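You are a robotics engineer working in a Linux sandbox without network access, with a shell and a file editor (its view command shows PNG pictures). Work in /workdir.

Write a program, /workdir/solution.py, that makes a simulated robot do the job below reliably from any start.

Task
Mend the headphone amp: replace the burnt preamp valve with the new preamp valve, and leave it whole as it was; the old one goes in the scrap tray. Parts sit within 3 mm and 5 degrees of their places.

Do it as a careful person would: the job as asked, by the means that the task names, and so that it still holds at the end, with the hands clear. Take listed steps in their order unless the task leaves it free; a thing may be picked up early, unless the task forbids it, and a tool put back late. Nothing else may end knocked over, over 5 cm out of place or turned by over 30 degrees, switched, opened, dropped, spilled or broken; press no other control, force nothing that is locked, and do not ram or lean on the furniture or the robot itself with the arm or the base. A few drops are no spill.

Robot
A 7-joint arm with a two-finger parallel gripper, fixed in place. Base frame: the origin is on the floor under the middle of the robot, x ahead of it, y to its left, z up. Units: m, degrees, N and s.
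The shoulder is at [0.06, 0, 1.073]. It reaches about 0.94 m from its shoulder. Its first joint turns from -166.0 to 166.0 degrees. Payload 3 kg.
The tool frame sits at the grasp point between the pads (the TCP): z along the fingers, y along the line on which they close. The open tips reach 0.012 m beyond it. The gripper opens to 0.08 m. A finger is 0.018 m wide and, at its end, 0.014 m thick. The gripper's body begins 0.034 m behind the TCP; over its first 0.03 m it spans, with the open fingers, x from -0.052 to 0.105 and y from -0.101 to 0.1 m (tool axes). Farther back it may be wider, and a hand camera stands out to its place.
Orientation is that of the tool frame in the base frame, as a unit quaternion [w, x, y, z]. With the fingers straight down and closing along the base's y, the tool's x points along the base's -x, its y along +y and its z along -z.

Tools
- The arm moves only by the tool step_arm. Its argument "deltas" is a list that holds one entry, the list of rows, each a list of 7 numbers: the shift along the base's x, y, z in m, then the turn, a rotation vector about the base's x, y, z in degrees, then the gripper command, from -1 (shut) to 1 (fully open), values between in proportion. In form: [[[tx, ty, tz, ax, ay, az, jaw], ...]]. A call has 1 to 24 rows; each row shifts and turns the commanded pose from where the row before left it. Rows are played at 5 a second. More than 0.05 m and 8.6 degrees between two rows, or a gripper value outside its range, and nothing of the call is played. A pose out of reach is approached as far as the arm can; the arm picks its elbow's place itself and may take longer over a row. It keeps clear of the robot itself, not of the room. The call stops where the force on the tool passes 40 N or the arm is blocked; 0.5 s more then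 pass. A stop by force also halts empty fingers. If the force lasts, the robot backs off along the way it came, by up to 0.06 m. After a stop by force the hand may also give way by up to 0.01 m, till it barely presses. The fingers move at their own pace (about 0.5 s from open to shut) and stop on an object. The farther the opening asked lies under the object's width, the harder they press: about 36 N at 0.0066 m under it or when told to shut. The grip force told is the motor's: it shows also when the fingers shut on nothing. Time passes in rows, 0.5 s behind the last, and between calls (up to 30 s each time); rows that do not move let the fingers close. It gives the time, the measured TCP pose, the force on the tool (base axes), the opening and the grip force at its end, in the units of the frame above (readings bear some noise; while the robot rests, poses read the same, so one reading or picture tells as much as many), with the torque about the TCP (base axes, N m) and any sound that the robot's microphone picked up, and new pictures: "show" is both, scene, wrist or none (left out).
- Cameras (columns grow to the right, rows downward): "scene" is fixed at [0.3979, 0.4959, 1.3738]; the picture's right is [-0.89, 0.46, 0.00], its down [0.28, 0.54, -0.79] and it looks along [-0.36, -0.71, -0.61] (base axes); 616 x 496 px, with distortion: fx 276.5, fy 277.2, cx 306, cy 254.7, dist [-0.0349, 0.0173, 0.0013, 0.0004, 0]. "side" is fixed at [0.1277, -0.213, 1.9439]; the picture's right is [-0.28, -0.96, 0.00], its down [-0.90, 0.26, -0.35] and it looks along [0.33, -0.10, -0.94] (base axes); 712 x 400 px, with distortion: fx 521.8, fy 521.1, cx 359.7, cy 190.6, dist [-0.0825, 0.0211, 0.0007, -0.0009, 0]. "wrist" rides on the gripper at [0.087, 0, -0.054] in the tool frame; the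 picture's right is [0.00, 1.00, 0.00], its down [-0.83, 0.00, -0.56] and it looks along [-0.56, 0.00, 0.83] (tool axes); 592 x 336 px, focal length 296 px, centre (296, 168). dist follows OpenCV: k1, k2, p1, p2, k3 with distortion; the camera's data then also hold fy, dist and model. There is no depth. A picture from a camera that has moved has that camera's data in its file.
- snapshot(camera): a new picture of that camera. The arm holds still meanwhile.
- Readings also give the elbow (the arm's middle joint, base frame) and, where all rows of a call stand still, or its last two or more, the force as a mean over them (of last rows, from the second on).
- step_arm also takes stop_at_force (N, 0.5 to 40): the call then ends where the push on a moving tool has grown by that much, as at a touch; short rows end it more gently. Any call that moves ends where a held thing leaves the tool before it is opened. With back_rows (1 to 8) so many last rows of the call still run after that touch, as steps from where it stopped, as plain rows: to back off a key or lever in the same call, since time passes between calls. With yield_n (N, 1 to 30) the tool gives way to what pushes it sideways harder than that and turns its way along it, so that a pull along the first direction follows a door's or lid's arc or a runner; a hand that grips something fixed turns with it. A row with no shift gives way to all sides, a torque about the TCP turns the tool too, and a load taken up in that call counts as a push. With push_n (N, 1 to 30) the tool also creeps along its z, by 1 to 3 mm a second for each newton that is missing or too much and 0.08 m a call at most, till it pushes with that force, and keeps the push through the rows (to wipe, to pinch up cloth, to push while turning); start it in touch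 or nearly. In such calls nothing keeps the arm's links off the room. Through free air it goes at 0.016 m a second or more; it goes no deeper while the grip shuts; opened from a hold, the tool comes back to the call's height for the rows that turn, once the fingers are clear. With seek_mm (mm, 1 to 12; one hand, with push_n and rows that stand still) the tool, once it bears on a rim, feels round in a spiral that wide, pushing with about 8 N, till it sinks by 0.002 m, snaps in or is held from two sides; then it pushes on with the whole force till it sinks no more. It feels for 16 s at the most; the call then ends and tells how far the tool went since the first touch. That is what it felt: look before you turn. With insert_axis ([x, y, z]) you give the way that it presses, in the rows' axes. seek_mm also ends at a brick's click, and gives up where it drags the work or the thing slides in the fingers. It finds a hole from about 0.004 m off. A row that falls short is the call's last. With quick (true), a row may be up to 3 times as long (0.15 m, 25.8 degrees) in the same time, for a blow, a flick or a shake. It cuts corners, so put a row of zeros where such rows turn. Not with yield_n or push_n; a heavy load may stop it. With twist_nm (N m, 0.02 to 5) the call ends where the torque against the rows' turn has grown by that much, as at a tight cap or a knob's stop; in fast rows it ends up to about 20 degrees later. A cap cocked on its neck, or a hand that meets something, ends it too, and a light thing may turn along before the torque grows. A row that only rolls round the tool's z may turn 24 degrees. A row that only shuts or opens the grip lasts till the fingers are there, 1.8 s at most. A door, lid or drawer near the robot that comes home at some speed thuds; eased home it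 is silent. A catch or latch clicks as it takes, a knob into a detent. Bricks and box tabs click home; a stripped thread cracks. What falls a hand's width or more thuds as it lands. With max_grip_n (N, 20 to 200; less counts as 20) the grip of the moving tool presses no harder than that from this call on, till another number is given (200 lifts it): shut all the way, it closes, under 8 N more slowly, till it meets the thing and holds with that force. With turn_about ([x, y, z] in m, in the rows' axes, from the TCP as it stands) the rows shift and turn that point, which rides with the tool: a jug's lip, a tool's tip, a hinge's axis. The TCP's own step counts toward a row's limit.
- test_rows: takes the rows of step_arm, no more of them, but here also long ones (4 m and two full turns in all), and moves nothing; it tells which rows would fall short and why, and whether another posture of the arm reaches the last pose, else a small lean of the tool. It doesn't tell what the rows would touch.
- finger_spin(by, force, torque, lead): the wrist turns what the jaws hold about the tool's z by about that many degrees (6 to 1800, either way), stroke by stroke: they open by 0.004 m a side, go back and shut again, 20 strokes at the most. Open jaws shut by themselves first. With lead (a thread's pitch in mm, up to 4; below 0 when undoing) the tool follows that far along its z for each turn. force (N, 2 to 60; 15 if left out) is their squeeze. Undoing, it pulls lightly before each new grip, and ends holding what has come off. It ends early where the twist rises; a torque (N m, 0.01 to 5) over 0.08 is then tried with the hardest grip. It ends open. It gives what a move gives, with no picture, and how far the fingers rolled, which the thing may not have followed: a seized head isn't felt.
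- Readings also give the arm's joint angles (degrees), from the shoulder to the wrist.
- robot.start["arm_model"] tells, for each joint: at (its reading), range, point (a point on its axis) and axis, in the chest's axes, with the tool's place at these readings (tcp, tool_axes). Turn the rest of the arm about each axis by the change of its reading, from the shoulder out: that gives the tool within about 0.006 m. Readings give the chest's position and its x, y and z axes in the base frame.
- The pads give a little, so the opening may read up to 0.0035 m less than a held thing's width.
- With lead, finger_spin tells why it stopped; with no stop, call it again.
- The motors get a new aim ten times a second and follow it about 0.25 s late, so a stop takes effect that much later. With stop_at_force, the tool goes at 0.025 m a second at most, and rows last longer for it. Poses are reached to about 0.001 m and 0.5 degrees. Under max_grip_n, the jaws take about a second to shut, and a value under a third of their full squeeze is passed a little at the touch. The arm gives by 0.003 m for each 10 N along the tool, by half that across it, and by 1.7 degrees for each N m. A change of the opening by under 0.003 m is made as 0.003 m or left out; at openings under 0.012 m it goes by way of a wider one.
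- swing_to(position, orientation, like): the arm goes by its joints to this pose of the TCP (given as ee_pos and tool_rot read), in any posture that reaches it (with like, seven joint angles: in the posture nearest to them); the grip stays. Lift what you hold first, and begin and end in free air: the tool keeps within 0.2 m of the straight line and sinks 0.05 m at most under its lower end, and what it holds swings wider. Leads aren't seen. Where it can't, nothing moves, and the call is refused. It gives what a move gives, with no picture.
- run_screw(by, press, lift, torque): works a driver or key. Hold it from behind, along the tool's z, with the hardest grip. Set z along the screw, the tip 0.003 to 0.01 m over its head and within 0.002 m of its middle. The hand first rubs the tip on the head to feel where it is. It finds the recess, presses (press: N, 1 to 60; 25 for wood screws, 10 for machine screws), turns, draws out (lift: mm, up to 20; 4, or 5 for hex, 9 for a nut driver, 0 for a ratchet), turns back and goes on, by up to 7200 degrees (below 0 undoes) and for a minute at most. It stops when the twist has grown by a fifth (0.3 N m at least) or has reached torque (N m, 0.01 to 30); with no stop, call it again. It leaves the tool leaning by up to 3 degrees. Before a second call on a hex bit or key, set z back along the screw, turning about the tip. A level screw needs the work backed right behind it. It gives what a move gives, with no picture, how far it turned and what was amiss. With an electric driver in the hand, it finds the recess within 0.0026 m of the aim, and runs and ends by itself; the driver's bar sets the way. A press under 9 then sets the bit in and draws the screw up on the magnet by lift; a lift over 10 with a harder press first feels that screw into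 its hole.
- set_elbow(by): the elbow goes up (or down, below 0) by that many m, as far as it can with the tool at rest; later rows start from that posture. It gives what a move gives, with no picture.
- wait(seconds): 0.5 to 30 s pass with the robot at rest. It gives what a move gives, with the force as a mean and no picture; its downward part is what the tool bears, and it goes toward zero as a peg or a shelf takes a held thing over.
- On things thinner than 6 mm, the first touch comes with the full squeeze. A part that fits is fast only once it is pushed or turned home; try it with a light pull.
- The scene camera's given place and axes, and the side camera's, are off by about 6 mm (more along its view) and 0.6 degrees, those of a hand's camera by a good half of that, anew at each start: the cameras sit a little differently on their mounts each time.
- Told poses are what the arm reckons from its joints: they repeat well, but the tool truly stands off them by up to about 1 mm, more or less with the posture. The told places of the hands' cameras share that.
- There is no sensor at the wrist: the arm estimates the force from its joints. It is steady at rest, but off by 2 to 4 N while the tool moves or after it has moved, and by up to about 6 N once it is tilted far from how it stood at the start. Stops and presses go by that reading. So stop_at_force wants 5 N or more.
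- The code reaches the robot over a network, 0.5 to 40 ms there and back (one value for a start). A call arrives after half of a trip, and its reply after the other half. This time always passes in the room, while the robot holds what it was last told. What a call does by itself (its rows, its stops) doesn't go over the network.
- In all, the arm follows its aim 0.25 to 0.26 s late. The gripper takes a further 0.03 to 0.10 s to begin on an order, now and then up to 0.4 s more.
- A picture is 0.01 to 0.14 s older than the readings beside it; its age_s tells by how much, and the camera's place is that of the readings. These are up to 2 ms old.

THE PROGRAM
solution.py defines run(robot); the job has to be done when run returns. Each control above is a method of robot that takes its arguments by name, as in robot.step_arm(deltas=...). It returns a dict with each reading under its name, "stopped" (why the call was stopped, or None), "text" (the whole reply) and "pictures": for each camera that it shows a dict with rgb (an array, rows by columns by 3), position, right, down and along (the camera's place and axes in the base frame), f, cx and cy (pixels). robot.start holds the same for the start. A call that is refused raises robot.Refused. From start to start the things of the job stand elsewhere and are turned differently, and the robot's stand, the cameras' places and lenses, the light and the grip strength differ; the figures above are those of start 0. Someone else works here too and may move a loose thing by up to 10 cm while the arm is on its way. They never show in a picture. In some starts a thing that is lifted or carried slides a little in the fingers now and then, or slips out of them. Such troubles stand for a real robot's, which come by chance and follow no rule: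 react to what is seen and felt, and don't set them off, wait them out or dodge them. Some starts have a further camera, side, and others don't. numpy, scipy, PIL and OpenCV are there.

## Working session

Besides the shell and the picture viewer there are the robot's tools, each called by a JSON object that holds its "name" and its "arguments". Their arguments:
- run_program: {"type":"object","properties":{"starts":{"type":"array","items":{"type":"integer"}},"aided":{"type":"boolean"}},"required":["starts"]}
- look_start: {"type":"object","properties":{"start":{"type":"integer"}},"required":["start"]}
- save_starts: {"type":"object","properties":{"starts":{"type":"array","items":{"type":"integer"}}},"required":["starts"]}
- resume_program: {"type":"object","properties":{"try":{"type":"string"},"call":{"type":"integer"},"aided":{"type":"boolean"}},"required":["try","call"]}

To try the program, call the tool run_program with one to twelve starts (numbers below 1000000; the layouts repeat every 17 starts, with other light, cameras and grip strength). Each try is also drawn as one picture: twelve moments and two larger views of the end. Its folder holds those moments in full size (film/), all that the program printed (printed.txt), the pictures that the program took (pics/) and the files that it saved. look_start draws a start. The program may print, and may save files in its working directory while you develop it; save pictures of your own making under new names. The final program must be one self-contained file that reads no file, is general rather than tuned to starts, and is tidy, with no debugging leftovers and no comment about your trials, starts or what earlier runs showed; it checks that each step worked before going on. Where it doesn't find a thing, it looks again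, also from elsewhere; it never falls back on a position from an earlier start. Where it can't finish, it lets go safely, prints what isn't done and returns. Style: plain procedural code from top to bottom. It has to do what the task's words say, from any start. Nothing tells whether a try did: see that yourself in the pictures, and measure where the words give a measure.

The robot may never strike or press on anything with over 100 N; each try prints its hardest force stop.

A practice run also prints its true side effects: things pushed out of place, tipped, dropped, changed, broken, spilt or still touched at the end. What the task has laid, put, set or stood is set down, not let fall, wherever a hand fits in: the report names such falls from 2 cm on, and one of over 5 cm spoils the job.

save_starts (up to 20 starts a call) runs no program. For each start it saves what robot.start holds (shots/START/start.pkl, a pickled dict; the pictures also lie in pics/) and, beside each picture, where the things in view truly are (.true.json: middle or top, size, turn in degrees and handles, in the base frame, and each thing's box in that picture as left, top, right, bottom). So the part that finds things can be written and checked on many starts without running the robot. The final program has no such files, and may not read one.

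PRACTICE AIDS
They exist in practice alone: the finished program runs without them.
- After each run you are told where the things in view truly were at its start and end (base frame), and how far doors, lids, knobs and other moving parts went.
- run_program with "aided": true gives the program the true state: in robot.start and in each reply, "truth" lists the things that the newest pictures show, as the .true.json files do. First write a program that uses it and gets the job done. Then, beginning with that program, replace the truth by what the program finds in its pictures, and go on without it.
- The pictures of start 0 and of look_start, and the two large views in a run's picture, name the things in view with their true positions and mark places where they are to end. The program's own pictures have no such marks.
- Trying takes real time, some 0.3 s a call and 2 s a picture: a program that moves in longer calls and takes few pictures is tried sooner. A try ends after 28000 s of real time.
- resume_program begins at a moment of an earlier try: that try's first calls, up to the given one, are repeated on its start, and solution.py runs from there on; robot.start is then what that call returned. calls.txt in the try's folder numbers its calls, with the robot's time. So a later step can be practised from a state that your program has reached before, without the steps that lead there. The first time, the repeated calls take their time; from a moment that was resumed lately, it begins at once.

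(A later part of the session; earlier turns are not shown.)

```bash
cd /workdir && cat src/b_vision.py
```

```text
# ---------------------------------------------------------------- pictures and models

# How far a fit may move a thing along, and turn it about, the axes of its frame (mm, degrees).
ON_BENCH = (30, 30, 0.03, 0.003, 0.003, 20)
FREE = (15, 15, 5, 10, 10, 20)
IN_FINGERS = (0.2, 0.02, 0.6, 0.01, 0.4, 0.01)
MOUNT_SLACK = (2, 2, 3, 0.2, 0.2, 0.2)


def camera(view):
    return view["tool"] @ S["mount"]


def project(view, cam, points):
    q = carry(inv(cam), points)
    return q[..., :2] / np.maximum(q[..., 2:], 1e-3) * view["f"] + view["centre"]


def rays(view, pixels):
    along = np.c_[(pixels - view["centre"]) / view["f"], np.ones(len(pixels))]
    return unit(along) @ camera(view)[:3, :3].T


def sample(image, pixels):
    """Values of an image at an array of pixel positions; 0 outside of it."""
    grid = pixels.reshape(len(pixels), -1, 2).astype(np.float32)
    return cv2.remap(image, grid, None, cv2.INTER_LINEAR).reshape(pixels.shape[:-1] + image.shape[2:])


def scene(view, names):
    """Models and poses of these things, and of the fingers, when the picture was taken."""
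    fingers = [view["tool"] @ yawed(a) @ pose((0, view["gap"] / 2, 0)) for a in (0, 180)]
    return ([(MODEL[n], where(n, view["tool"])) for n in names]
            + [(MODEL["finger"], T) for T in fingers])


def cast(bodies, eye, directions):
    """Distance to, and paint of, what each ray meets first."""
    depth = np.full(len(directions), np.inf)
    paint = np.full(len(directions), "table", dtype="U8")
    for model, T in bodies:
        origin, d = carry(inv(T), eye), directions @ T[:3, :3]
        for s in model:
            m = s["centre"] - origin
            near = np.flatnonzero(m @ m - (d @ m) ** 2 < s["radius"] ** 2)
            if len(near):
                slope = d[near] @ s["planes"][:, :3].T + 1e-12
                t = -(s["planes"] @ [*origin, 1]) / slope
                enter = np.where(slope < 0, t, 0).max(1)
                hit = (enter < np.where(slope > 0, t, np.inf).min(1)) & (enter < depth[near])
                depth[near[hit]], paint[near[hit]] = enter[hit], s["paint"]
    return depth, paint


def outline(view, name):
    """Points on the visible borders between the paints of a thing and of what sits on it.

    Gives the points in the room, the borders' normals in the picture and the paints either side.
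    """
    cam = camera(view)
    eye = cam[:3, 3]
    points, tangents = [], []
    for model, T in scene(view, riding_on(name))[:-2]:
        for s in model:
            facing = np.einsum("ekj,ej->ek", s["sides"], carry(inv(T), eye) - s["ends"][:, 0]) > 0
            sharp = (s["sides"][:, 0] * s["sides"][:, 1]).sum(1) < 0.5
            ends = carry(T, s["ends"][(facing[:, 0] != facing[:, 1]) | (facing.all(1) & sharp)])
            length = np.linalg.norm(np.diff(project(view, cam, ends), axis=1)[:, 0], axis=1).clip(0, 900)
            marks = np.arange(1, length.sum(), 1 if s["radius"] < 0.008 else 2.5)
            i = np.searchsorted(length.cumsum(), marks)
            back = (length.cumsum()[i] - marks) / length[i]
            points.append(ends[i, 1] - back[:, None] * (ends[i, 1] - ends[i, 0]))
            tangents.append(unit(ends[i, 1] - ends[i, 0]))
    points, tangents = np.vstack(points), np.vstack(tangents)
    pixels = project(view, cam, points)
    inside = ((pixels > 4) & (pixels < np.array(view["rgb"].shape[1::-1]) - 5)).all(1)
    points, tangents, pixels = points[inside], tangents[inside], pixels[inside]
    normals = unit(project(view, cam, points + 1e-4 * tangents) - pixels)[:, ::-1] * [1, -1]
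    depth, paint = cast(scene(view, PLACE), eye,
                        rays(view, np.vstack([pixels - normals, pixels + normals, pixels])))
    depth, paint = depth.reshape(3, -1), paint.reshape(3, -1)
    seen = ((depth[2] > np.linalg.norm(points - eye, axis=1) - 0.0015)
            & (paint != "finger").all(0) & (paint[0] != paint[1]))
    return points[seen], normals[seen], paint[:2, seen]


def find_edges(view, pixels, normals, paints, reach):
    """For each outline point, the offset along its normal to the matching edge, and its weight."""
    offsets = np.arange(-reach - 1.5, reach + 1.6, 0.5)
    across = offsets[:, None, None] * normals[:, None, None]
    along = np.array([[-1], [0], [1]]) * (normals[:, ::-1] * [1, -1])[:, None, None]
    profile = sample(view["rgb"], pixels[:, None, None] + across + along).mean(2)
    change = (profile[:, 4:] - profile[:, :-4]) / (profile.mean(1, keepdims=True) + 8)
    offsets = offsets[3:-3]
    before, after = [np.array([LOG_RGB.get(p, np.full(3, np.nan)) for p in side]) for side in paints]
    known = np.linalg.norm(after - before, axis=1) > 0.7
    strength = np.linalg.norm(change, axis=2)
    strength[known] = np.einsum("nsc,nc->ns", change[known], unit((after - before)[known]))
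    left, centre, right = strength[:, :-2], strength[:, 1:-1], strength[:, 2:]
    peaks = ((centre >= left) & (centre > right)) * np.sqrt(centre.clip(0, 0.8))
    rows = np.arange(len(pixels))
    expected = np.zeros(len(pixels))
    if reach > 4:  # the shift of the whole outline on which most points agree
        shifts = np.array([s for s in itertools.product(range(-reach, reach + 1), repeat=2)
                           if np.hypot(*s) <= reach])
        votes = cv2.GaussianBlur(peaks, (9, 1), 2)[rows, np.rint(2 * (shifts @ normals.T + reach)).astype(int)]
        expected = normals @ shifts[votes.sum(1).argmax()]
    best = (peaks * np.exp(-0.7 * ((offsets - expected[:, None]) / min(reach, 4)) ** 2)).argmax(1)
    a, b, c = left[rows, best], centre[rows, best], right[rows, best]
    between = 0.25 * np.clip((a - c) / np.minimum(a - 2 * b + c, -1e-6), -1, 1)
    return offsets[best] + between, (peaks[rows, best] > 0) * np.clip((b - 0.05) / 0.2, 0, 1)


def fit(name, views, slack, reaches, calibrate=False):
    """Move a thing (and the camera's mount) till its outline lies on the pictures' edges.

    Returns the share of the outline that is borne out.
    """
    frame, start = PLACE[name]
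    pivot, mount = pose(carry(start, MIDDLE[name])), S["mount"]
    slack = np.array(slack + (MOUNT_SLACK if calibrate else ()), float)
    if name in ROUND and lean(start) < 30:
        slack[5] = 0.01

    def placed(x):
        return pivot @ pose(x[:3] / 1000, x[3:6]) @ inv(pivot) @ start

    def mounted(x):
        return mount @ pose(x[6:9] / 1000, x[9:]) if calibrate else mount

    def misses(x):
        return np.concatenate([
            ((project(view, view["tool"] @ mounted(x), carry(where(frame, view["tool"]) @ placed(x), own))
              - target) * normals).sum(1) for view, own, target, normals, _ in matches])

    x = np.zeros(len(slack))
    for reach in reaches:
        matches = []
        for view in views:
            points, normals, paints = outline(view, name)
            if len(points) > 10:
                pixels = project(view, camera(view), points)
                offsets, weights = find_edges(view, pixels, normals, paints, reach)
                matches.append((view, carry(inv(where(name, view["tool"])), points),
                                pixels + offsets[:, None] * normals, normals, weights))
        if not matches:
            return 0.0
        weights = np.concatenate([m[-1] for m in matches])
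        for scale in (reach, reach / 2, reach / 3):
            miss = misses(x)
            J = np.column_stack([(misses(x + 0.01 * e) - miss) / 0.01 for e in np.eye(len(x))])
            weighted = J.T * (weights / (1 + (miss / scale) ** 2))
            x = x - np.linalg.solve(weighted @ J + np.diag(slack ** -2.0), weighted @ miss + x / slack ** 2)
        PLACE[name], S["mount"] = (frame, placed(x)), mounted(x)
    return float(np.mean(weights * (np.abs(misses(x)) < 1.2)))


# ---------------------------------------------------------------- searching by colour

def tones(rgb):
    return (np.log(cv2.GaussianBlur(rgb, (0, 0), 0.8) + 8) @ TO_TONES.T).astype(np.float32)


def learn_bench_colour(views):
    """The bench is the commonest wooden colour in the pictures."""
    pixels = np.vstack([view["tones"][::4, ::4].reshape(-1, 3) for view in views])
    colour = np.array([4.6, 0.33, 0.46])
    for _ in range(12):
        weights = np.exp(-0.5 * (((pixels - colour) / (0.35, 0.05, 0.08)) ** 2).sum(1))
        colour = weights @ pixels / weights.sum()
    S["bench colour"] = colour


def likeness(colours, paint):
    """How much each colour looks like this paint (0 to 1)."""
    mean, spread = COLOUR[paint]
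    return np.exp(-0.35 * (((colours - S["bench colour"] - mean) / spread) ** 2).sum(-1))


def colour_match(name, views):
    """How well a thing's paints agree with the pictures where it is thought to be (0 to 1)."""
    found = {}
    for view in views:
        pixels = project(view, camera(view), carry(where(name, view["tool"]), POINTS[name]))
        low, high = np.clip([pixels.min(0), pixels.max(0)], 1, np.array(view["rgb"].shape[1::-1]) - 2)
        pixels = np.stack(np.meshgrid(*np.linspace(low, high, 50).T), -1).reshape(-1, 2)
        eye, directions = camera(view)[:3, 3], rays(view, pixels)
        depth, paints = cast(scene(view, PLACE), eye, directions)
        own = np.isfinite(depth) & (cast(scene(view, [name])[:1], eye, directions)[0] <= depth)
        for paint in set(paints[own]) & set(COLOUR):
            colours = sample(view["tones"], pixels[own & (paints == paint)])
            found.setdefault(paint, []).extend(likeness(colours, paint))
    shares = [np.mean(like) + 0.02 for like in found.values() if len(like) > 20]
    return float(np.exp(np.mean(np.log(shares)))) if shares else 0.0


def backdrop(view, names):
    """Per pixel: how well the bench, and how well these things explain it; whether the hand hides it."""
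    height, width = view["rgb"].shape[:2]
    grid = np.stack(np.meshgrid(np.arange(1, width, 3), np.arange(1, height, 3)), -1)
    depth, paints = cast(scene(view, names), camera(view)[:3, 3], rays(view, grid.reshape(-1, 2)))
    depth, paints = [a.reshape(grid.shape[:2]).repeat(3, 0).repeat(3, 1) for a in (depth, paints)]
    depth, paints = [np.pad(a, (0, 2), "edge")[:height, :width] for a in (depth, paints)]
    bench = likeness(view["tones"], "table")
    things = np.isfinite(depth).astype(float)
    for paint in set(paints[np.isfinite(depth)]) & set(COLOUR) - {"table"}:
        things[paints == paint] = likeness(view["tones"][paints == paint], paint)
    in_view = cv2.erode((depth > 0.12).astype(np.float32), np.ones((9, 9)))
    return bench, things, in_view


def plan_grid(centre, radius, step):
    axis = np.arange(-radius, radius, step)
    return np.stack(np.meshgrid(centre[0] + axis, centre[1] + axis, indexing="ij"), -1)


def on_plane(view, image, grid, height):
    """A picture as it falls on a level plane."""
    points = np.dstack([grid, np.full(grid.shape[:2], height)])
    return sample(image.astype(np.float32), project(view, camera(view), points))


def spread_out(points, count):
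    """Some of the points, as far from each other as can be."""
    chosen, distance = [], np.linalg.norm(points - points.mean(0), axis=1)
    for _ in range(count):
        chosen.append(points[distance.argmax()])
        distance = np.minimum(distance, np.linalg.norm(points - chosen[-1], axis=1))
    return np.array(chosen)


def stencil(name, stance):
    """Points where each paint of a thing shows from above, and points on and around the whole."""
    bodies = [(MODEL[n], stance @ inv(where(name)) @ where(n)) for n in riding_on(name)]
    corners = carry(stance, POINTS[name])
    spots = np.linspace(corners.min(0) - 0.011, corners.max(0) + 0.011, 80)
    spots = np.stack(np.meshgrid(spots[:, 0], spots[:, 1], corners[:, 2].min()), -1).reshape(-1, 3)
    eye = corners.mean(0) + 5 * UP
    directions = unit(spots - eye)
    depth, paints = cast(bodies, eye, directions)
    hit = np.isfinite(depth)
    spots[hit] = eye + directions[hit] * depth[hit, None]
    areas = {paint: paints == paint for paint in sorted(set(paints[hit]) - {"mirror", "table"})}
    areas.update(whole=paints != "table", around=~hit)
    cores = {key: cv2.erode(area.reshape(80, 80).astype(np.uint8), np.ones((3, 3))).ravel() > 0
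             for key, area in areas.items()}
    return {key: spread_out(spots[core], 24 if key in COLOUR else 60)
            for key, core in cores.items() if core.sum() > 12}


def search(name, views, centre, radius, count):
    """The poses near the centre at which the thing's colours match best, in any of its stances."""
    extent = np.ptp(POINTS[name], axis=0).max()
    step = 0.004 if extent > 0.1 or radius > 0.3 else 0.0025
    pad = int(extent / step) + 8
    grid = plan_grid(centre, radius + pad * step, step)
    size = len(grid) - 2 * pad
    ground = relief(set(FIXTURES) - {name})[cells(grid[pad:-pad, pad:-pad].reshape(-1, 2))].reshape(size, size)
    backdrops = [backdrop(view, [n for n in PLACE if n not in riding_on(name)]) for view in views]

    @functools.cache
    def picture(key, k):
        bench, things, in_view = backdrops[k]
        if key in COLOUR:
            like = likeness(views[k]["tones"], key) * (1 - 0.8 * things)
        else:
            like = np.maximum(bench, things) if key == "around" else (1 - np.maximum(bench, things)) ** 2
        return np.dstack([like * in_view, in_view])

    @functools.cache
    def layer(key, height):
        seen = np.array([on_plane(view, picture(key, k), grid, height) for k, view in enumerate(views)])
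        return seen.max(0) if key == "around" else seen.sum(0) / np.maximum(seen.sum(0)[..., 1:], 1)

    poses, weights = [], dict(whole=1, around=1 if name in FIXTURES else 2.5)
    for stance, symmetry in STANCES[name]:
        spots, peaks, found = stencil(name, stance), [], []
        buried = ground > carry(stance, MIDDLE[name])[2]
        for yaw in range(0, symmetry, 10):
            score = -99.0 * buried
            for key, points in spots.items():
                offsets = np.rint(carry(yawed(yaw), points)[:, :2] / step).astype(int) + pad
                mean = sum(layer(key, round(z / 0.006) * 0.006)[i:i + size, j:j + size]
                           for (i, j), z in zip(offsets, points[:, 2])) / len(points)
                like = (mean[..., 0] + 0.02) / (0.6 * mean[..., 1] + 0.4)
                score += np.log(like) * weights.get(key, 1 / max(len(spots) - 2, 1))
            tops = np.argwhere(score == cv2.dilate(score, np.ones((9, 9))))
            for i, j in tops[np.argsort(-score[tuple(tops.T)])[:count]]:
                peaks.append((score[i, j], pose((*grid[i + pad, j + pad], 0)) @ yawed(yaw) @ stance))
        for _, T in sorted(peaks, key=first, reverse=True):
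            if len(found) < count and all(np.linalg.norm((T - F)[:3, 3]) > 0.015
                                          or np.linalg.norm(turn_between(T, F)) > 25 for F in found):
                found.append(T)
        poses += found
    return poses


def agreement(name, views, slack, reaches=(9, 6, 4, 2, 2), calibrate=False):
    """Fit a thing to the pictures and tell how well edges and colours then agree (0 to 1)."""
    return fit(name, views, slack, reaches, calibrate) * colour_match(name, views) ** 0.5


def trial(name, views, T):
    """The agreement that a thing reaches when fitted from this pose, and the pose that it comes to."""
    PLACE[name] = ("room", T)
    score = agreement(name, views, ON_BENCH if name in FIXTURES else FREE)
    buried = distance_to([(n, where(n)) for n in FIXTURES if n != name], middle(name)[None], 0) < 0
    return (0 if buried or middle(name)[2] < TABLE + 0.005 else score), where(name)


def recognise(name, views, centre, radius, count=5):
    """Trials of the poses near the centre that may explain the pictures, the best first."""
    trials = [trial(name, views, T) for T in search(name, views, centre, radius, count)]
    best = max(trials, key=first)[1]
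    pivot = pose(carry(best, MIDDLE[name]))
    trials += [trial(name, views, pivot @ yawed(turn) @ inv(pivot) @ best) for turn in (90, 180, 270)]
    return sorted(trials, key=first, reverse=True)
```

```bash
cd /workdir && cat src/c_arm.py
```

```text
# ---------------------------------------------------------------- the arm

CRUISE = 1.05  # height at which the empty hand crosses the bench
CELL = 0.005   # of the plan of the bench


def note(reply):
    w, *xyz = reply["tool_rot"]
    S["tool"] = pose(reply["ee_pos"], Rotation.from_quat([*xyz, w]).as_rotvec(degrees=True))
    S["gap"] = reply["finger_gap"]
    return reply


def forward(joints):
    """The tool's pose at these joint angles, with each joint's axis and place."""
    arm, T = S["arm"], pose(S["chest"])
    axes, points = [], []
    for axis, point, angle in zip(arm["axis"], arm["point"], joints - arm["at"]):
        axes.append(T[:3, :3] @ axis)
        points.append(carry(T, point))
        link = pose(turn=axis * angle)
        link[:3, 3] = point - link[:3, :3] @ point
        T = T @ link
    tool = pose(arm["tcp"])
    tool[:3, :3] = arm["tool_axes"].T
    return T @ tool, np.array(axes), np.array(points)


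def posture(T):
    """The elbow-up joint angles for a pose of the tool, and their least distance from a stop."""
    limits = S["arm"]["range"]
    joints = np.array([heading(T[:3, 3] - S["shoulder"]), 20, 0, 115, 0, 45, 0])
    twist = Rotation.from_matrix(forward(joints)[0][:3, :3].T @ T[:3, :3]).as_quat()
    joints[6] = 2 * heading(twist[[3, 2]])
    for _ in range(40):
        now, axes, points = forward(joints)
        error = np.r_[(T - now)[:3, 3], 0.3 * np.radians(turn_between(now, T))]
        J = np.vstack([np.cross(axes, now[:3, 3] - points).T, 0.3 * axes.T])
        J[:, 2] = 0
        change = J.T @ np.linalg.solve(J @ J.T + 1e-4 * np.eye(6), error)
        joints += np.degrees(change / max(1, np.abs(change).max() / 0.4))
        if np.linalg.norm(error) < 0.001:
            joints[6] = (joints[6] - limits[6].mean() + 180) % 360 - 180 + limits[6].mean()
            return joints, np.minimum(joints - limits[:, 0], limits[:, 1] - joints).min()
    return joints, 0


def play(rows, **options):
    """Play rows of the arm; tells why they were stopped, if they were."""
    for i in range(0, len(rows), 24):
        reply = note(S["robot"].step_arm(deltas=[rows[i:i + 24]], **options))
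        if reply["stopped"]:
            return reply["stopped"]
    return None


def still(count):
    return [[0, 0, 0, 0, 0, 0, S["jaw"]]] * count


def glide(*path, step=0.04, **options):
    """Move the tool in straight lines through these poses."""
    rows = []
    for A, B in zip((S["tool"],) + path, path):
        shift, turn = (B - A)[:3, 3], turn_between(A, B)
        count = int(max(np.linalg.norm(shift) / step, np.linalg.norm(turn) / 7)) + 1
        rows += [[*map(float, np.r_[shift, turn] / count), S["jaw"]]] * count
    return play(rows, **options)


def set_jaws(opening):
    S["jaw"] = float(np.clip(opening / 0.04 - 1, -1, 1))
    play(still(3), max_grip_n=30)


def at_cruise(T):
    return raised(T, max(0, CRUISE - T[2, 3]))


def route(goal):
    """Poses on the straight way to the goal, which turn as the joints would, clear of their stops."""
    start, end = posture(S["tool"])[0], posture(goal)[0]
    shift = (goal - S["tool"])[:3, 3]
    path = []
    for share in np.linspace(0, 1, int(max(np.linalg.norm(shift) / 0.015, np.abs(end - start).max() / 5)) + 2):
        path.append(forward(start + share * (end - start))[0])
        path[-1][:3, 3] = S["tool"][:3, 3] + share * shift
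    return path


def travel(goal):
    """Rise, swing over into the elbow-up posture for the goal, and come down."""
    there = at_cruise(goal)
    stopped = glide(at_cruise(S["tool"])) if S["tool"][2, 3] < CRUISE - 0.005 else None
    if not stopped:
        *xyz, w = Rotation.from_matrix(there[:3, :3]).as_quat().tolist()
        try:
            stopped = note(S["robot"].swing_to(position=there[:3, 3].tolist(), orientation=[w, *xyz],
                                               like=posture(there)[0].tolist()))["stopped"]
        except S["robot"].Refused:
            stopped = glide(*route(there))
    check_arrival(goal, stopped or glide(goal))


def ferry(goal, over_deck=False):
    """Carry the held thing to over a pose of the tool, gently and no higher than it takes to clear the rest.

    The way between the socket and the amp's front is level, and is known to clear the amp.
    """
    path = route(goal)
    heights = skyline([held()] + riding_on("amp") * over_deck)
    points = np.vstack([carry(T, WIRE[name]) for name, T in hand_at(S["tool"], S["gap"]) + [(held(), where(held()))]])
    swept = [carry(T @ inv(S["tool"]), points) for T in path]
    lifts = np.array([0.02 + np.max(heights[cells(p)] - p[:, 2]) for p in swept]).clip(0 if over_deck else None)
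    lifts[[0, -1]] = lifts[[0, -1]].clip(0)
    levels, steps = lifts + [T[2, 3] for T in path], np.arange(len(path))
    levels = np.max(levels - 0.015 * (np.abs(steps - steps[:, None]) - 1).clip(0), axis=1)
    path = [raised(T, z - T[2, 3]) for T, z in zip(path, levels)]
    check_arrival(path[-1], glide(*path, step=0.022))


def check_arrival(goal, stopped):
    check_hold()
    if stopped:
        raise Trouble(f"the arm was {stopped}")
    if np.linalg.norm((goal - S["tool"])[:3, 3]) > 0.01 or np.linalg.norm(turn_between(S["tool"], goal)) > 4:
        raise Trouble("the arm fell short")


def check_hold():
    """If what was held has left the fingers, note where that happened."""
    name = held()
    if name and S["gap"] < S["width"] - 0.006:
        PLACE[name] = ("room", where(name))
        doubt(name)
        raise Trouble(f"the {TITLE[name]} slipped out of the fingers")


# ---------------------------------------------------------------- room to move

def wire(model):
    """Points along the edges of a model."""
    return np.vstack([np.linspace(a, b, int(np.linalg.norm(b - a) / s["radius"] * 10) + 2)
                      for s in model for a, b in s["ends"]])


WIRE = {name: wire(MODEL[name]) for name in ("hand", "jaw", *SEAT)}


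def hand_at(tool, opening):
    return [("hand", tool)] + [("jaw", tool @ yawed(a) @ pose((0, opening / 2, 0))) for a in (0, 180)]


def distance_to(bodies, points, limit):
    """The least distance from points to bodies (below 0 inside one), up to a limit."""
    for name, T in bodies:
        own = carry(inv(T), points)
        own = own[((own > POINTS[name].min(0) - limit) & (own < POINTS[name].max(0) + limit)).all(1)]
        for s in MODEL[name] if len(own) else ():
            near = own[np.linalg.norm(own - s["centre"], axis=1) < s["radius"] + limit]
            if len(near):
                limit = min(limit, (near @ s["planes"][:, :3].T + s["planes"][:, 3]).max(1).min())
    return limit


def chart(views):
    """Add to the plan of the bench where it has been seen, and where seen bare."""
    for view in views:
        bench, _, in_view = backdrop(view, riding_on("tool")[1:])
        seen = on_plane(view, np.dstack([bench * in_view, in_view]), S["plan"], TABLE)
        S["chart"] = np.maximum(S["chart"], seen)
    bare, seen = np.moveaxis(cv2.blur(S["chart"], (3, 3)), 2, 0)
    S["bare"] = bare > 0.4
    S["blocked"] = cv2.morphologyEx(((seen > 0.5) & ~S["bare"]).astype(np.uint8),
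                                    cv2.MORPH_OPEN, np.ones((27, 27)))


def cells(points):
    """The rows and columns of the plan's cells under these points."""
    return tuple(np.rint((points[:, :2] - S["plan"][0, 0]) / CELL).astype(int).clip(0, len(S["plan"]) - 1).T)


def disc(radius):
    return cv2.getStructuringElement(cv2.MORPH_ELLIPSE, (2 * round(radius / CELL) + 1,) * 2)


def relief(names):
    """Per cell of the plan, the height that these things reach there, or 0."""
    heights = np.zeros(S["plan"].shape[:2], np.float32)
    for name in names:
        for s in MODEL[name]:
            points = carry(where(name), s["points"])
            rim = cv2.convexHull(np.int32(cells(points)[::-1]).T.copy())
            heights = np.maximum(heights, cv2.fillConvexPoly(0 * heights, rim, points[:, 2].max()))
    return heights


def skyline(apart_from):
    """Per cell of the plan, the height to keep above; whatever is neither known nor bare is given 12 cm."""
    unknown = cv2.dilate(relief(PLACE), disc(0.06)) == 0
    strange = cv2.morphologyEx(np.uint8(unknown & ~S["bare"]), cv2.MORPH_OPEN, disc(0.01))
    heights = np.maximum(relief(set(PLACE) - set(apart_from)), TABLE + np.where(strange, 0.12, 0.012))
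    return cv2.dilate(heights, disc(0.015))


def overhang(points):
    """The share of these points that lie low over something large that is not the bare bench."""
    off_amp = np.linalg.norm(points[:, :2] - middle("amp")[:2], axis=1) > 0.2
    return np.mean(S["blocked"][cells(points)] * (points[:, 2] < CRUISE - 0.03) * off_amp)


def awkwardness(tool, opening, apart_from=None, wanted=0.0015):
    """A cost for a pose of the hand; infinite if it would touch something or is out of reach."""
    parts = hand_at(tool, opening)
    points = np.vstack([carry(T, WIRE[name]) for name, T in parts])
    room = min(points[:, 2].min() - TABLE, 0.04)
    others = [(n, where(n)) for n in PLACE if n not in (apart_from, held())]
    if room > wanted:
        room = distance_to(others, points, room)
    if room > wanted:
        room = distance_to(parts, np.vstack([carry(T, POINTS[n]) for n, T in others]), room)
    if room <= wanted:
        return np.inf
    margin = min(posture(T)[1] for T in (tool, at_cruise(tool)))
    return 0.008 / room + 30 / margin + 30 * overhang(points) if margin > 10 else np.inf
```

```bash
cd /workdir && cat src/d_look.py
```

```text
# ---------------------------------------------------------------- looking

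# The agreement with close pictures from which on a thing counts as found.
CONVINCING = dict(amp=0.4, tray=0.4, board=0.5, guard=0.35, shield=0.33, new=0.35, old=0.3)


def photograph():
    picture = note(S["robot"].step_arm(deltas=[still(2)], show="wrist"))["pictures"]["wrist"]
    axes = np.column_stack([picture[key] for key in ("right", "down", "along")])
    tool, rgb = S["tool"].copy(), picture["rgb"].astype(np.float32)
    tool[:3, :3] = Rotation.from_matrix(axes @ MOUNT[:3, :3].T).as_matrix()
    return dict(rgb=rgb, tones=tones(rgb), tool=tool, gap=S["gap"], f=picture["f"],
                centre=np.array([picture["cx"], picture["cy"]]) - 0.5)


def aimed(target, distance, bearing, dip):
    """The pose of the tool whose camera looks at the target along this bearing and dip."""
    cam = pose(target) @ yawed(bearing) @ pose(turn=(0, 90 + dip, 0)) @ pose((0, 0, -distance))
    return cam @ yawed(90) @ inv(MOUNT)


def pictures_from(stations):
    if not held():
        S["jaw"] = 1.0
    views = []
    for tool in stations:
        travel(tool)
        views.append(photograph())
    return views


def survey(shift=0):
    """Pictures of the whole bench from high up."""
    bearings = sorted(np.arange(-54, 55, 36) + shift, reverse=bool(S["tool"][1, 3] > 0))
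    spots = [carry(yawed(b), (0.58 + shift / 300, 0, TABLE)) + S["shoulder"] * (1, 1, 0) for b in bearings]
    S["survey"] = pictures_from([aimed(spot, 0.52, b, 75) for spot, b in zip(spots, bearings)])
    if "bench colour" not in S:
        learn_bench_colour(S["survey"])
    chart(S["survey"])


def close_views(target, count, distance):
    """Pictures of a place from bearings far apart; with no distance given, from cruising height."""
    stations = []
    for bearing in range(0, 360, 20):
        highest = (CRUISE + 0.055 - target[2]) / np.sin(np.radians(60))
        for far in np.linspace(distance, highest, 4) if distance and not held() else [highest]:
            tool = aimed(target, far, bearing, 60)
            cost = awkwardness(tool, 0.08, wanted=0.03)
            if cost < 2.5:
                stations.append((cost + 5 * far, bearing, tool))
                break
    if len(stations) < count:
        raise Trouble("there is no safe place to look from")

    def demerit(choice):
        apart = np.radians([a[1] - b[1] for a, b in itertools.combinations(choice, 2)])
        return sum(map(first, choice)) + np.sum(1 / (0.05 + np.sin(apart / 2) ** 2) + 2 * np.cos(apart) ** 2)

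    chosen = [tool for _, _, tool in min(itertools.combinations(stations, count), key=demerit)]
    wrist = posture(S["tool"])[0][6]
    views = pictures_from(sorted(chosen, key=lambda tool: posture(tool)[0][6], reverse=bool(wrist > -45)))
    chart(views)
    return views


def calibrate(views):
    """Find how the camera sits on the hand, from pictures of the amp from afar and from near."""
    if agreement("amp", views, ON_BENCH, (9, 7, 5, 3, 2, 2), True) > CONVINCING["amp"]:
        views = views + close_views(middle("amp"), 4, 0.23)
        if agreement("amp", views, ON_BENCH, (5, 3, 2, 2, 2), True) > CONVINCING["amp"]:
            return True
    S["mount"] = MOUNT
    return False


def examine(name, trusted):
    """Look where a thing is thought to be, and round about; tells whether it was found.

    The hand only goes low for a look at a place where the thing has been seen.
    """
    uncalibrated = S["mount"] is MOUNT
    for _ in range(3):
        aim = middle(name)
        views = close_views(aim, 2 if name in FIXTURES and not uncalibrated else 3,
                            0.24 if trusted and name not in FIXTURES else None)
        trials = [trial(name, views, where(name))]
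        if trials[0][0] < CONVINCING[name] + 0.12:
            trials += [trial(name, views, where(frame) @ home) for frame, home in HOMES.get(name, ())]
            trials += recognise(name, views, aim, 0.16)
        score, T = max(trials, key=first)
        PLACE[name] = ("room", T)
        centred = np.linalg.norm(middle(name) - aim) < 0.05
        if centred and uncalibrated:
            return calibrate(views)
        if score < CONVINCING[name] * (1 if centred else 0.4):
            return False
        if centred and (trusted or name in FIXTURES):
            return True
        trusted = score > CONVINCING[name]
    return False


def guesses(name):
    """Where to look for a thing, and whether that is a place of the job: near first, then everywhere."""
    known = bool(PLACE[name][1][:3, 3].any())
    if known:
        yield where(name), True
    elif name == "new":
        yield recognise(name, S["survey"], middle("board"), 0.16)[0][1], True
    tried = []
    for shift in (None, 12, -12)[known:]:
        if shift is not None:
            survey(shift)
        found = recognise(name, S["survey"], S["shoulder"] + (0.45, 0, 0), 0.8, 8)
        for score, T in found:
            if score > found[0][0] / 2 and all(np.linalg.norm((T - F)[:3, 3]) > 0.08 for F in tried):
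                tried.append(T)
                yield T, False


def sits(name, home):
    """Whether a part is at this pose, but for turns that leave it looking the same."""
    off = inv(home) @ where(name)
    twist = np.degrees(abs(off[1, 0])) if name == "guard" else 0
    return np.linalg.norm(carry(off, MIDDLE[name]) - MIDDLE[name]) < 0.002 and max(lean(off), twist) < 3.5


def locate(name):
    """Find a thing afresh, and note what it sits on or in."""
    before, across = PLACE[name], where(name)[:3, 0]
    for T, trusted in guesses(name):
        PLACE[name] = ("room", T)
        if examine(name, trusted):
            break
    else:
        PLACE[name] = before
        raise Trouble(f"the {TITLE[name]} is not to be found")
    S["unsure"].remove(name)
    if name == "guard" and where(name)[:3, 0] @ across < 0:
        PLACE[name] = ("room", where(name) @ yawed(180))
    for frame, home in HOMES.get(name, ()):
        if sits(name, where(frame) @ home):
            PLACE[name] = (frame, home)
    if name == "old" and (np.abs(carry(inv(where("tray")), middle(name))) < (0.048, 0.043, 0.035)).all():
        PLACE[name] = ("tray", inv(where("tray")) @ where(name))


def still_there(name, view):
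    """Check a thing against a last picture before the hand goes down, and refine its place."""
    before = PLACE[name]
    score = agreement(name, [view], ON_BENCH, (6, 4, 2, 2))
    if score < 0.7 * CONVINCING[name] or np.linalg.norm((PLACE[name][1] - before[1])[:3, 3]) > 0.005:
        PLACE[name] = before
        doubt(name)
        raise Trouble(f"the {TITLE[name]} is not where it was")


def check_in_fingers(name, view):
    """Find how the held thing sits in the fingers: as it was gripped, or slid down or swung round."""
    gripped = PLACE[name][1]
    down = -view["tool"][2, :3]
    trials = []
    for drop, swing in itertools.product((0, 0.005, 0.01, 0.015), (0, -4, 4, -8, 8, -14, 14)):
        PLACE[name] = ("tool", pose(down * (drop, 0, drop), (0, swing, 0)) @ gripped)
        score = agreement(name, [view], IN_FINGERS)
        trials.append((score - 0.1 * bool(trials) - 0.003 * abs(swing) - 3 * drop, PLACE[name]))
        if trials[0][0] > 0.55:
            break
    PLACE[name] = max(trials, key=first)[1]
```

```bash
cd /workdir && cat src/e_job.py; cat dev.py
```

```text
# ---------------------------------------------------------------- planning a move

PLAY = 0.008  # how much wider than a thing the fingers open


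def hold(height, tilt=0, back=0):
    """The tool's pose in a thing's frame: at this height, leaning from its axis, and set back from it."""
    return pose((-back, 0, height), (0, 180 - tilt, 0))


def width(name, grasp):
    if name == "guard":
        return 0.0432 if abs(grasp[0, 1]) > 0.5 else 0.0116
    across, length = (0.0312, 0.066) if name == "shield" else (0.021, 0.06)
    return length if abs(grasp[2, 1]) > 0.5 else across


def grasps(name, place):
    """Ways to hold a thing, the easiest first, each with a cost.

    It is taken from the top, or slanted to stand it up; just to lay it down, also across or by its ends.
    """
    if name == "guard":
        return ([(0, yawed(a) @ hold(0.107)) for a in (0, 180)]
                + [(3, yawed(a) @ hold(0.108, tilt)) for a in (90, 270) for tilt in (0, 45)])
    top, radius = (0.061, 0.0156) if name == "shield" else (0.046, 0.0105)
    ways = [(0, yawed(a) @ hold(top)) for a in range(0, 360, 15 if name == "shield" else 360)]
    ways += [(2 + 50 * down, hold(top - down, tilt, 0.0175 - radius))
             for tilt in (40, 45, 50) for down in (0.004, 0.011)]
    if place not in ("lying", "tray"):
        return sorted(ways, key=first)
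    for tilt, height, shallow, turn in itertools.product(
            (65, 90, 115, 135), np.arange(0.007, top + 0.008, 0.0035), (0, 0.002, 0.004), (0, 180)):
        slant, along = abs(tilt - 90), abs(height - top / 2 - 0.005)
        if slant < 30 or height < 0.015:
            ways.append((2 + slant / 20 + 5000 * along ** 2 + 700 * shallow,
                         hold(height, tilt, max(0, 0.0145 + slant / 8000 - radius) + shallow) @ yawed(turn)))
    for aside, shallow, turn in itertools.product((0, -0.004, 0.004), (0, 0.002), (90, 270)):
        grasp = hold(0.033 if name == "shield" else 0.03, 90, 0.004 + shallow) @ pose((0, aside, 0)) @ yawed(turn)
        ways.append((6 + 200 * abs(aside) + 700 * shallow, grasp))
    return sorted(ways, key=first)


def spun(name):
    """The poses of a round thing that differ only by a spin, the first with its y axis level."""
    T = where(name)
    if name == "guard" or (name == "shield" and lean(T) < 30):
        return [T]
    level = heading(-T[2, :2]) if lean(T) > 30 else 0
    return [T @ yawed(level + a) for a in range(0, 360, 15)]


def work_centre():
    return np.mean([middle("amp"), middle("board")], axis=0)


def putting_costs(name, goals, grasp):
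    """For each goal that the hand has room for: a cost, the wrist's angle and the goal.

    The hand had best lean toward the work.
    """
    costs = []
    for goal in goals:
        tool = goal @ grasp
        cost = awkwardness(tool, width(name, grasp) + PLAY, name)
        if np.isfinite(cost):
            outward = -tool[:2, 2] @ unit((goal[:3, 3] - work_centre())[:2])
            costs.append((cost + outward, posture(tool)[0][6], goal))
    return costs


def best_goal(costs, tool):
    """The cost of, and the goal at, the easiest putting down for a hand that comes from this pose."""
    wrist = posture(tool)[0][6]
    return min(((cost + abs(angle - wrist) / 150, goal) for cost, angle, goal in costs),
               key=first, default=(np.inf, None))


def plan(name, place):
    """The cost, the thing's pose and the grasp of the best way to take it so that it can be put at a place."""
    best, goals = (np.inf, None, None), goals_for(name, place)
    for cost, grasp in grasps(name, place):
        if cost + 2 > best[0]:
            break
        picks = [(cost + awkwardness(T @ grasp, width(name, grasp) + PLAY, name), T) for T in spun(name)]
        picks = [pick for pick in picks if pick[0] < best[0]]
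        costs = putting_costs(name, goals, grasp) if picks else []
        for pick, T in picks:
            best = min(best, (pick + best_goal(costs, T @ grasp)[0], T, grasp), key=first)
    return best


def porch(T):
    """A pose over the socket, drawn out level to just beyond the amp's front."""
    return pose(where("amp")[:3, :3] @ (0, -0.085, 0)) @ T


def free_spots(name):
    """Places on the bare bench with room around them, those near the thing and within the work first."""
    def apart(point):
        return np.linalg.norm(S["plan"] - point[:2], axis=2)

    free = S["bare"] & (relief(set(PLACE) - {name}) == 0)
    for spot in S["shunned"] + [porch(where("amp"))[:3, 3]]:
        free &= apart(spot) > 0.02
    room = cv2.distanceTransform(np.uint8(free), cv2.DIST_L2, 5) * CELL
    spokes = np.moveaxis(S["plan"] - S["shoulder"][:2], 2, 0)
    bearings = [heading(middle(fixture) - S["shoulder"]) for fixture in FIXTURES]
    outside = np.abs(heading(spokes) - heading(spokes).clip(min(bearings), max(bearings)))
    merit = (np.minimum(room, 0.14 if name == "guard" else 0.1) - 0.02 * outside
             - 0.7 * np.abs(np.hypot(*spokes) - 0.57).clip(0.11) - 0.12 * apart(middle(name)))
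    merit[room < np.ptp(POINTS[name], axis=0).max() / 2 + 0.015] = -np.inf
    while merit.max() > -0.4:
        spot = S["plan"][np.unravel_index(merit.argmax(), merit.shape)]
        merit[apart(spot) < 0.04] = -np.inf
        yield pose((*spot, 0))


def frame_of(place):
    return place if place in FIXTURES else "room"


def goals_for(name, place):
    """The poses in which a thing may be put at a place."""
    turns = [yawed(a) for a in range(0, 360, 15)]
    if place == "amp":
        return [where("amp") @ HOMES[name][0][1] @ T for T in (turns if name == "new" else turns[:1])]
    if place == "board":
        return [where("board") @ HOLDER @ T for T in turns]
    if place == "tray":
        return [where("tray") @ T @ resting(name, (0, tilt, 0), 0.004) for T in turns for tilt in (40, 90)]
    stance = resting(name, (0, 90 * (place == "lying"), 0))
    next_grasp = hold(0.042, 45, 0.007) if place == "lying" else grasps(name, place)[0][1]
    for spot in free_spots(name):
        costs = putting_costs(name, [spot @ T @ stance for T in turns], next_grasp)
        least = min(map(first, costs), default=np.inf)
        if least < (7 if place == "lying" else 3):
            return [goal for cost, _, goal in costs if place == "aside" or cost < least + 1]
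    raise Trouble("there is no free place on the bench")


# ---------------------------------------------------------------- taking and putting

def line_up(tool):
    """Bring the tool exactly to a pose that it is close to."""
    for _ in range(2):
        if np.linalg.norm((tool - S["tool"])[:3, 3]) > 0.0003 or np.linalg.norm(turn_between(S["tool"], tool)) > 0.3:
            glide(tool)


def feel_down(tool, step):
    """Lower the tool toward a pose till it touches; a stop counts once it comes again at the same height."""
    for _ in range(4):
        before = S["tool"][2, 3]
        stopped = glide(tool, step=step, stop_at_force=7)
        check_hold()
        if not stopped or before - S["tool"][2, 3] < 0.002 or (S["tool"] - tool)[2, 3] < 0.004:
            break
        step = min(step, 0.003)
    return (S["tool"] - tool)[2, 3] < 0.004


def take(name, T, grasp):
    """Grip a thing, which is at pose T, and lift it."""
    frame = PLACE[name][0]
    PLACE[name] = (frame, inv(where(frame)) @ T)
    rise = carry(T, POINTS[name])[:, 2].max() + 0.04 - (T @ grasp)[2, 3]
    S["jaw"], S["width"] = 1.0, width(name, grasp)
    travel(raised(T @ grasp, rise))
    still_there(frame if frame in ("amp", "board") else name, photograph())
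    tool = where(name) @ grasp
    set_jaws(S["width"] + PLAY)
    line_up(raised(tool, rise))
    if not feel_down(tool, 0.01):
        doubt(name)
        raise Trouble(f"the fingers met something on the way to the {TITLE[name]}")
    set_jaws(0)
    if abs(S["gap"] - S["width"] + 0.001) > 0.0035:
        doubt(name)
        set_jaws(max(S["gap"], S["width"]) + PLAY)
        raise Trouble(f"the fingers did not close on the {TITLE[name]}")
    over_socket = np.linalg.norm((where(name) - where("amp"))[:2, 3]) < 0.03
    in_hand = inv(S["tool"]) @ where(name)
    in_hand[1, 3] -= carry(in_hand, (0, 0, grasp[2, 3]))[1]
    PLACE[name] = ("tool", in_hand)
    stopped = glide(raised(S["tool"], HEADROOM[name] if over_socket else 0.02), step=0.01, stop_at_force=25)
    check_hold()
    if stopped:
        let_go(name)
        raise Trouble(f"the {TITLE[name]} does not come free")
    if over_socket:
        ferry(porch(S["tool"]), over_deck=True)


def let_go(name):
    PLACE[name] = ("room", where(name))
    S["unsure"].add(name)
    set_jaws(S["width"] + PLAY)
    glide(raised(S["tool"], 0.04), step=0.01)


def push_home(tool, force):
    """Push the held part straight down into its seat; if it bears on the rim, feel for the hole."""
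    for attempt in range(3):
        short = (S["tool"] - tool)[2, 3]
        if short > 0.012 or (short < 0.0015 and (attempt or force < 10)):
            break
        if attempt == 1 and short > 0.0055:
            play(still(5), push_n=9, seek_mm=4, insert_axis=[0, 0, -1])
        glide(raised(S["tool"], -short - force / 1100), step=0.002, stop_at_force=force + 3 * attempt)
        check_hold()


def put(name, place):
    """Set the held thing down at a place, push it home if that is a seat, and let go."""
    frame = frame_of(place)
    cost, goal = best_goal(putting_costs(name, goals_for(name, place), inv(PLACE[name][1])), S["tool"])
    if np.isinf(cost):
        raise Trouble(f"the hand has no room to put the {TITLE[name]} down")
    goal = inv(where(frame)) @ goal

    def tool():
        return where(frame) @ goal @ inv(PLACE[name][1])

    rise = HEADROOM[name] if place == "amp" else 0.035
    if place == "amp" and np.linalg.norm((tool() - S["tool"])[:2, 3]) > 0.02:
        ferry(porch(raised(tool(), rise)))
        view = photograph()
        check_hold()
        check_in_fingers(name, view)
        still_there(frame, view)
    ferry(raised(tool(), rise), over_deck=place == "amp")
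    view = photograph()
    check_hold()
    check_in_fingers(name, view)
    if frame != "room":
        still_there(frame, view)
    line_up(raised(tool(), max(rise, (S["tool"] - tool())[2, 3])))
    if feel_down(raised(tool(), 0.012), 0.01):
        glide(raised(tool(), -0.002), step=0.002, stop_at_force=6)
        check_hold()
    if place in ("amp", "board"):
        push_home(tool(), 22 if (name, place) == ("new", "amp") else 8)
    if (S["tool"] - tool())[2, 3] > (0.004 if place in ("amp", "board") else 0.01):
        glide(raised(S["tool"], rise), step=0.01)
        if frame == "room":
            S["shunned"].append(goal[:2, 3])
        else:
            S["unsure"].add(frame)
            S["bound for"] = "lying" if name in ("old", "new") else "aside"
        raise Trouble(f"the {TITLE[name]} does not go down into place")
    let_go(name)
    if place == "aside":
        S["unsure"].remove(name)


def move(name, place):
    """Take a thing to a place; a round one that lies awkwardly is first laid where it is easy to take."""
    if held() != name:
        cost, T, grasp = plan(name, place)
        if cost > 13 and name in ROUND and (np.isinf(cost) or place != "tray"):
            place = "lying"
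            cost, T, grasp = plan(name, place)
        if np.isinf(cost):
            doubt(name)
            raise Trouble(f"the hand has no room to take the {TITLE[name]}")
        S["bound for"] = place
        take(name, T, grasp)
    put(name, S["bound for"])


# ---------------------------------------------------------------- the job

ENDS = (("old", "tray"), ("new", "amp"), ("shield", "amp"), ("guard", "amp"))


def undone():
    return [(name, place) for name, place in ENDS if PLACE[name][0] != place]


def next_move():
    """The next thing to move and its place, from where everything is now."""
    if held():
        return held(), S["bound for"]
    name, place = undone()[0]
    for cover in ("guard", "shield"):
        if cover == name:
            break
        if lean(where(cover)) > 10 or where(cover)[2, 3] > TABLE + 0.004:
            name, place = cover, "aside"
            break
    if lean(where("new")) > 30 and (PLACE["guard"][0] == "amp" or name in ("old", "new")):
        return "new", "board"
    return name, "aside" if place == "amp" and lean(where(name)) > 30 else place


def withdraw():
    """Set down whatever is still held, and take the hand up."""
    name = held()
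    if name:
        try:
            put(name, "aside" if name in ("guard", "shield") else "lying")
        except Trouble:
            if held():
                glide(raised(S["tool"], TABLE - carry(where(name), POINTS[name])[:, 2].min()), step=0.005, stop_at_force=6)
                let_go(name)
    glide(at_cruise(S["tool"]))


def run(robot):
    start = note(robot.start)
    arm = {key: np.array(value) for key, value in start["arm_model"].items()}
    chest = np.array(start["chest position"])
    bench = plan_grid((0.4, 0), 0.9, CELL)
    S.update(robot=robot, arm=arm, chest=chest, shoulder=chest + arm["point"][1], mount=MOUNT, jaw=1.0,
             plan=bench, chart=np.zeros(bench.shape, np.float32), shunned=[], unsure={*FIXTURES, "new"})
    PLACE.update({name: ("room", np.eye(4)) for name in (*FIXTURES, "new")})
    PLACE.update({name: HOMES[name][0] for name in ("old", "shield", "guard")})
    for _ in range(30):
        try:
            if "survey" not in S:
                survey()
            for name in (*FIXTURES, "guard", "shield", "old", "new"):
                if name in S["unsure"] and (not held() or name == S["bound for"]):
                    locate(name)
            if not undone():
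                break
            move(*next_move())
        except Trouble as trouble:
            print(f"Looking again: {trouble}.")
    withdraw()
    for name, place in undone():
        print(f"Not done: the {TITLE[name]} is not in its place at the {TITLE[place]}.")
    if not undone():
        print("The amp is mended.")


# ================================================================ practice only
import pickle, sys, time, traceback
np.set_printoptions(precision=1, suppress=True, linewidth=200)
LOG = open('log.txt', 'w')
def log(*a):
    print(f"[{S.get('t',0):6.1f} c{S.get('calls',0)}]", *a, file=LOG, flush=True)
TRUE_NAME = dict(guard='valve guard', shield='valve shield', new='new preamp valve', old='burnt preamp valve', amp='headphone amp')
def _note(reply, f=note):
    S['t'] = reply['t']; S['reply'] = reply; S['calls'] = S.get('calls', -1) + 1
    if reply.get('stopped'): log('   STOP', reply['stopped'][:110].replace('the force on the tool changed by as much as was asked','touch').split('; the comm')[0], 'z', reply['ee_pos'][2], 'F', reply['force'], 'gap', reply['finger_gap'])
    if reply.get('sound'): log('   SOUND', reply['sound'])
    return f(reply)
note = _note
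def _photo(f=photograph):
    v = f(); n = S['n'] = S.get('n', -1) + 1; v['n'] = n
    if S['t'] > 1100 + 200 * S.get('drops', 0): raise RuntimeError('too long')
    v['truth'] = S['reply'].get('truth'); S['last view'] = v
    d = {k: x for k, x in v.items() if k not in ('tones', 'rgb')}; d['rgb'] = v['rgb'].astype('u1')
    d['PLACE'] = dict(PLACE); d['mount'] = S['mount']; d['bench'] = S.get('bench colour')
    pickle.dump(d, open(f'v{n:03d}.pkl', 'wb'))
    return v
photograph = _photo
def terr(name, views):
    for v in views[::-1]:
        for t in v.get('truth') or []:
            if t['name'] == TRUE_NAME.get(name) and name != 'amp':
                T = where(name, v['tool']); c = carry(T, (0, 0, dict(guard=.0555, shield=.033).get(name, .030)))
                return f"err {(c - t['centre']) * 1000} lean {lean(T):.1f}/{t['tilt']}"
    return ''
def _agree(name, views, slack, *a, f=agreement, **k):
    b = where(name); r = f(name, views, slack, *a, **k)
    if not S.get('quiet'):
        log('  agree', name, [v['n'] for v in views], f'{r:.2f} col {colour_match(name, views):.2f} moved', (carry(where(name), MIDDLE[name]) - carry(b, MIDDLE[name])) * 1000, turn_between(b, where(name)), terr(name, views))
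    return r
agreement = _agree
def _rec(name, views, *a, f=recognise, **k):
    S['quiet'] = True; r = f(name, views, *a, **k); S['quiet'] = False
    log('  recognise', name, [v['n'] for v in views], [(round(s, 2), *np.rint(carry(T, MIDDLE[name]) * 1000).astype(int).tolist()) for s, T in r[:4]])
    return r
recognise = _rec
def _cif(name, view, f=check_in_fingers):
    b = PLACE[name][1]; S['quiet'] = True; f(name, view); a = PLACE[name]; sc = agreement(name, [view], (.001,) * 6, (2,)); PLACE[name] = a; S['quiet'] = False; d = a[1] @ inv(b)
    log('  in hand', name, view['n'], f'{sc:.2f}', d[:3, 3] * 1000, f'{turn_between(np.eye(4), d)[1]:.1f}', terr(name, [view]))
check_in_fingers = _cif
def _locate(name, f=locate):
    log('locate', name); f(name); log('  found', name, PLACE[name][0], middle(name) * 1000, f'lean {lean(where(name)):.1f} yaw {heading(where(name)[:3,0]):.1f}')
    if name == 'amp': log('  mount', (inv(MOUNT) @ S['mount'])[:3, 3] * 1000, turn_between(np.eye(4), inv(MOUNT) @ S['mount']) * 10)
locate = _locate
def _plan(name, place, f=plan):
    t = time.process_time(); r = f(name, place)
    log('  plan', name, place, f'{r[0]:.1f} {time.process_time() - t:.1f}s', *([r[2][:3, 3] * 1000, f'tilt {180 - lean(r[2]):.0f} hand {180 - lean(r[1] @ r[2]):.0f}', posture(r[1] @ r[2])[0].round()] if r[1] is not None else []))
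    return r
plan = _plan
def state(): return f"tcp {S['tool'][:3,3]*1000} F {S['reply']['force']} gap {S['gap']} gf {S['reply']['gripper_force']} J {np.rint(S['reply']['joint angles']).astype(int)}"
def _take(name, *a, f=take):
    log('take', name); f(name, *a); log('  lifted', state())
take = _take
def _put(name, place, f=put):
    log('put', name, place); f(name, place)
put = _put
def _let(name, f=let_go):
    log('  let go', name, 'foot', where(name)[:3, 3] * 1000, state()); f(name)
let_go = _let
def _play(rows, f=play, **k):
    r = f(rows, **k)
    if 'push_n' in k: log('  push', S['reply']['text'][:260].replace('\n', ' | '))
    return r
play = _play
def _ferry(goal, over_deck=False, f=ferry):
    j = np.rint(S['reply']['joint angles']).astype(int); t = S['t']; S['top'] = 0; f(goal, over_deck)
    log(f"  ferried {S['t'] - t:.0f}s top {S['top']:.3f}", j, '->', np.rint(S['reply']['joint angles']).astype(int), 'want', posture(goal)[0].round().astype(int))
ferry = _ferry
def _glide(*path, f=glide, **k):
    if held(): S['top'] = max([S.get('top', 0)] + [carry(where(held(), T), POINTS[held()])[:, 2].min() - TABLE for T in path])
    return f(*path, **k)
glide = _glide
DROP = {}
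def _move(name, place, f=move):
    rng = S.setdefault('rng', np.random.default_rng(int(S['survey'][0]['rgb'].sum()) + SEED))
    key = ('tried', name, place); S['fuse'] = None
    if key not in S and rng.random() < DROP.get(name, 0): S['fuse'] = int(rng.integers(*dict(guard=(8, 32), shield=(6, 25)).get(name, (2, 40))))
    S[key] = True; f(name, place); S['fuse'] = None
move = _move
def _play2(rows, f=play, **k):
    if held() and S.get('fuse') is not None and np.abs(np.array(rows)[:, :6]).sum() > 0:
        n = S['fuse']
        if n >= len(rows): S['fuse'] -= len(rows)
        else:
            S['fuse'] = None; S['drops'] = S.get('drops', 0) + 1; name = held()
            f(rows[:n] + [r[:6] + [1.0] for r in rows[n:n + 3]], **k); S['jaw'] = 1.0; f(still(2)); S['gap'] = 0
            log('DROP', name, 'foot', where(name)[:3, 3] * 1000, 'amp frame', (inv(where('amp')) @ where(name))[:3, 3] * 1000)
            return 'dropped'
    return f(rows, **k)
play = _play2
SEED = 0
_T = Trouble
class Trouble(Exception):
    def __init__(self, m):
        log('TROUBLE', m[:60], '|', state()); super().__init__(m); S['nt'] = S.get('nt', 0) + 1
        if S['nt'] > 4 + S.get('drops', 0) or S['t'] > 1000 + 200 * S.get('drops', 0): raise RuntimeError('too many')
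def _run(robot, f=run):
    try: f(robot)
    except Exception: log(traceback.format_exc()); print('CRASH', traceback.format_exc()[-300:])
    log('end', f'cpu {time.process_time():.0f}')
run = _run
```

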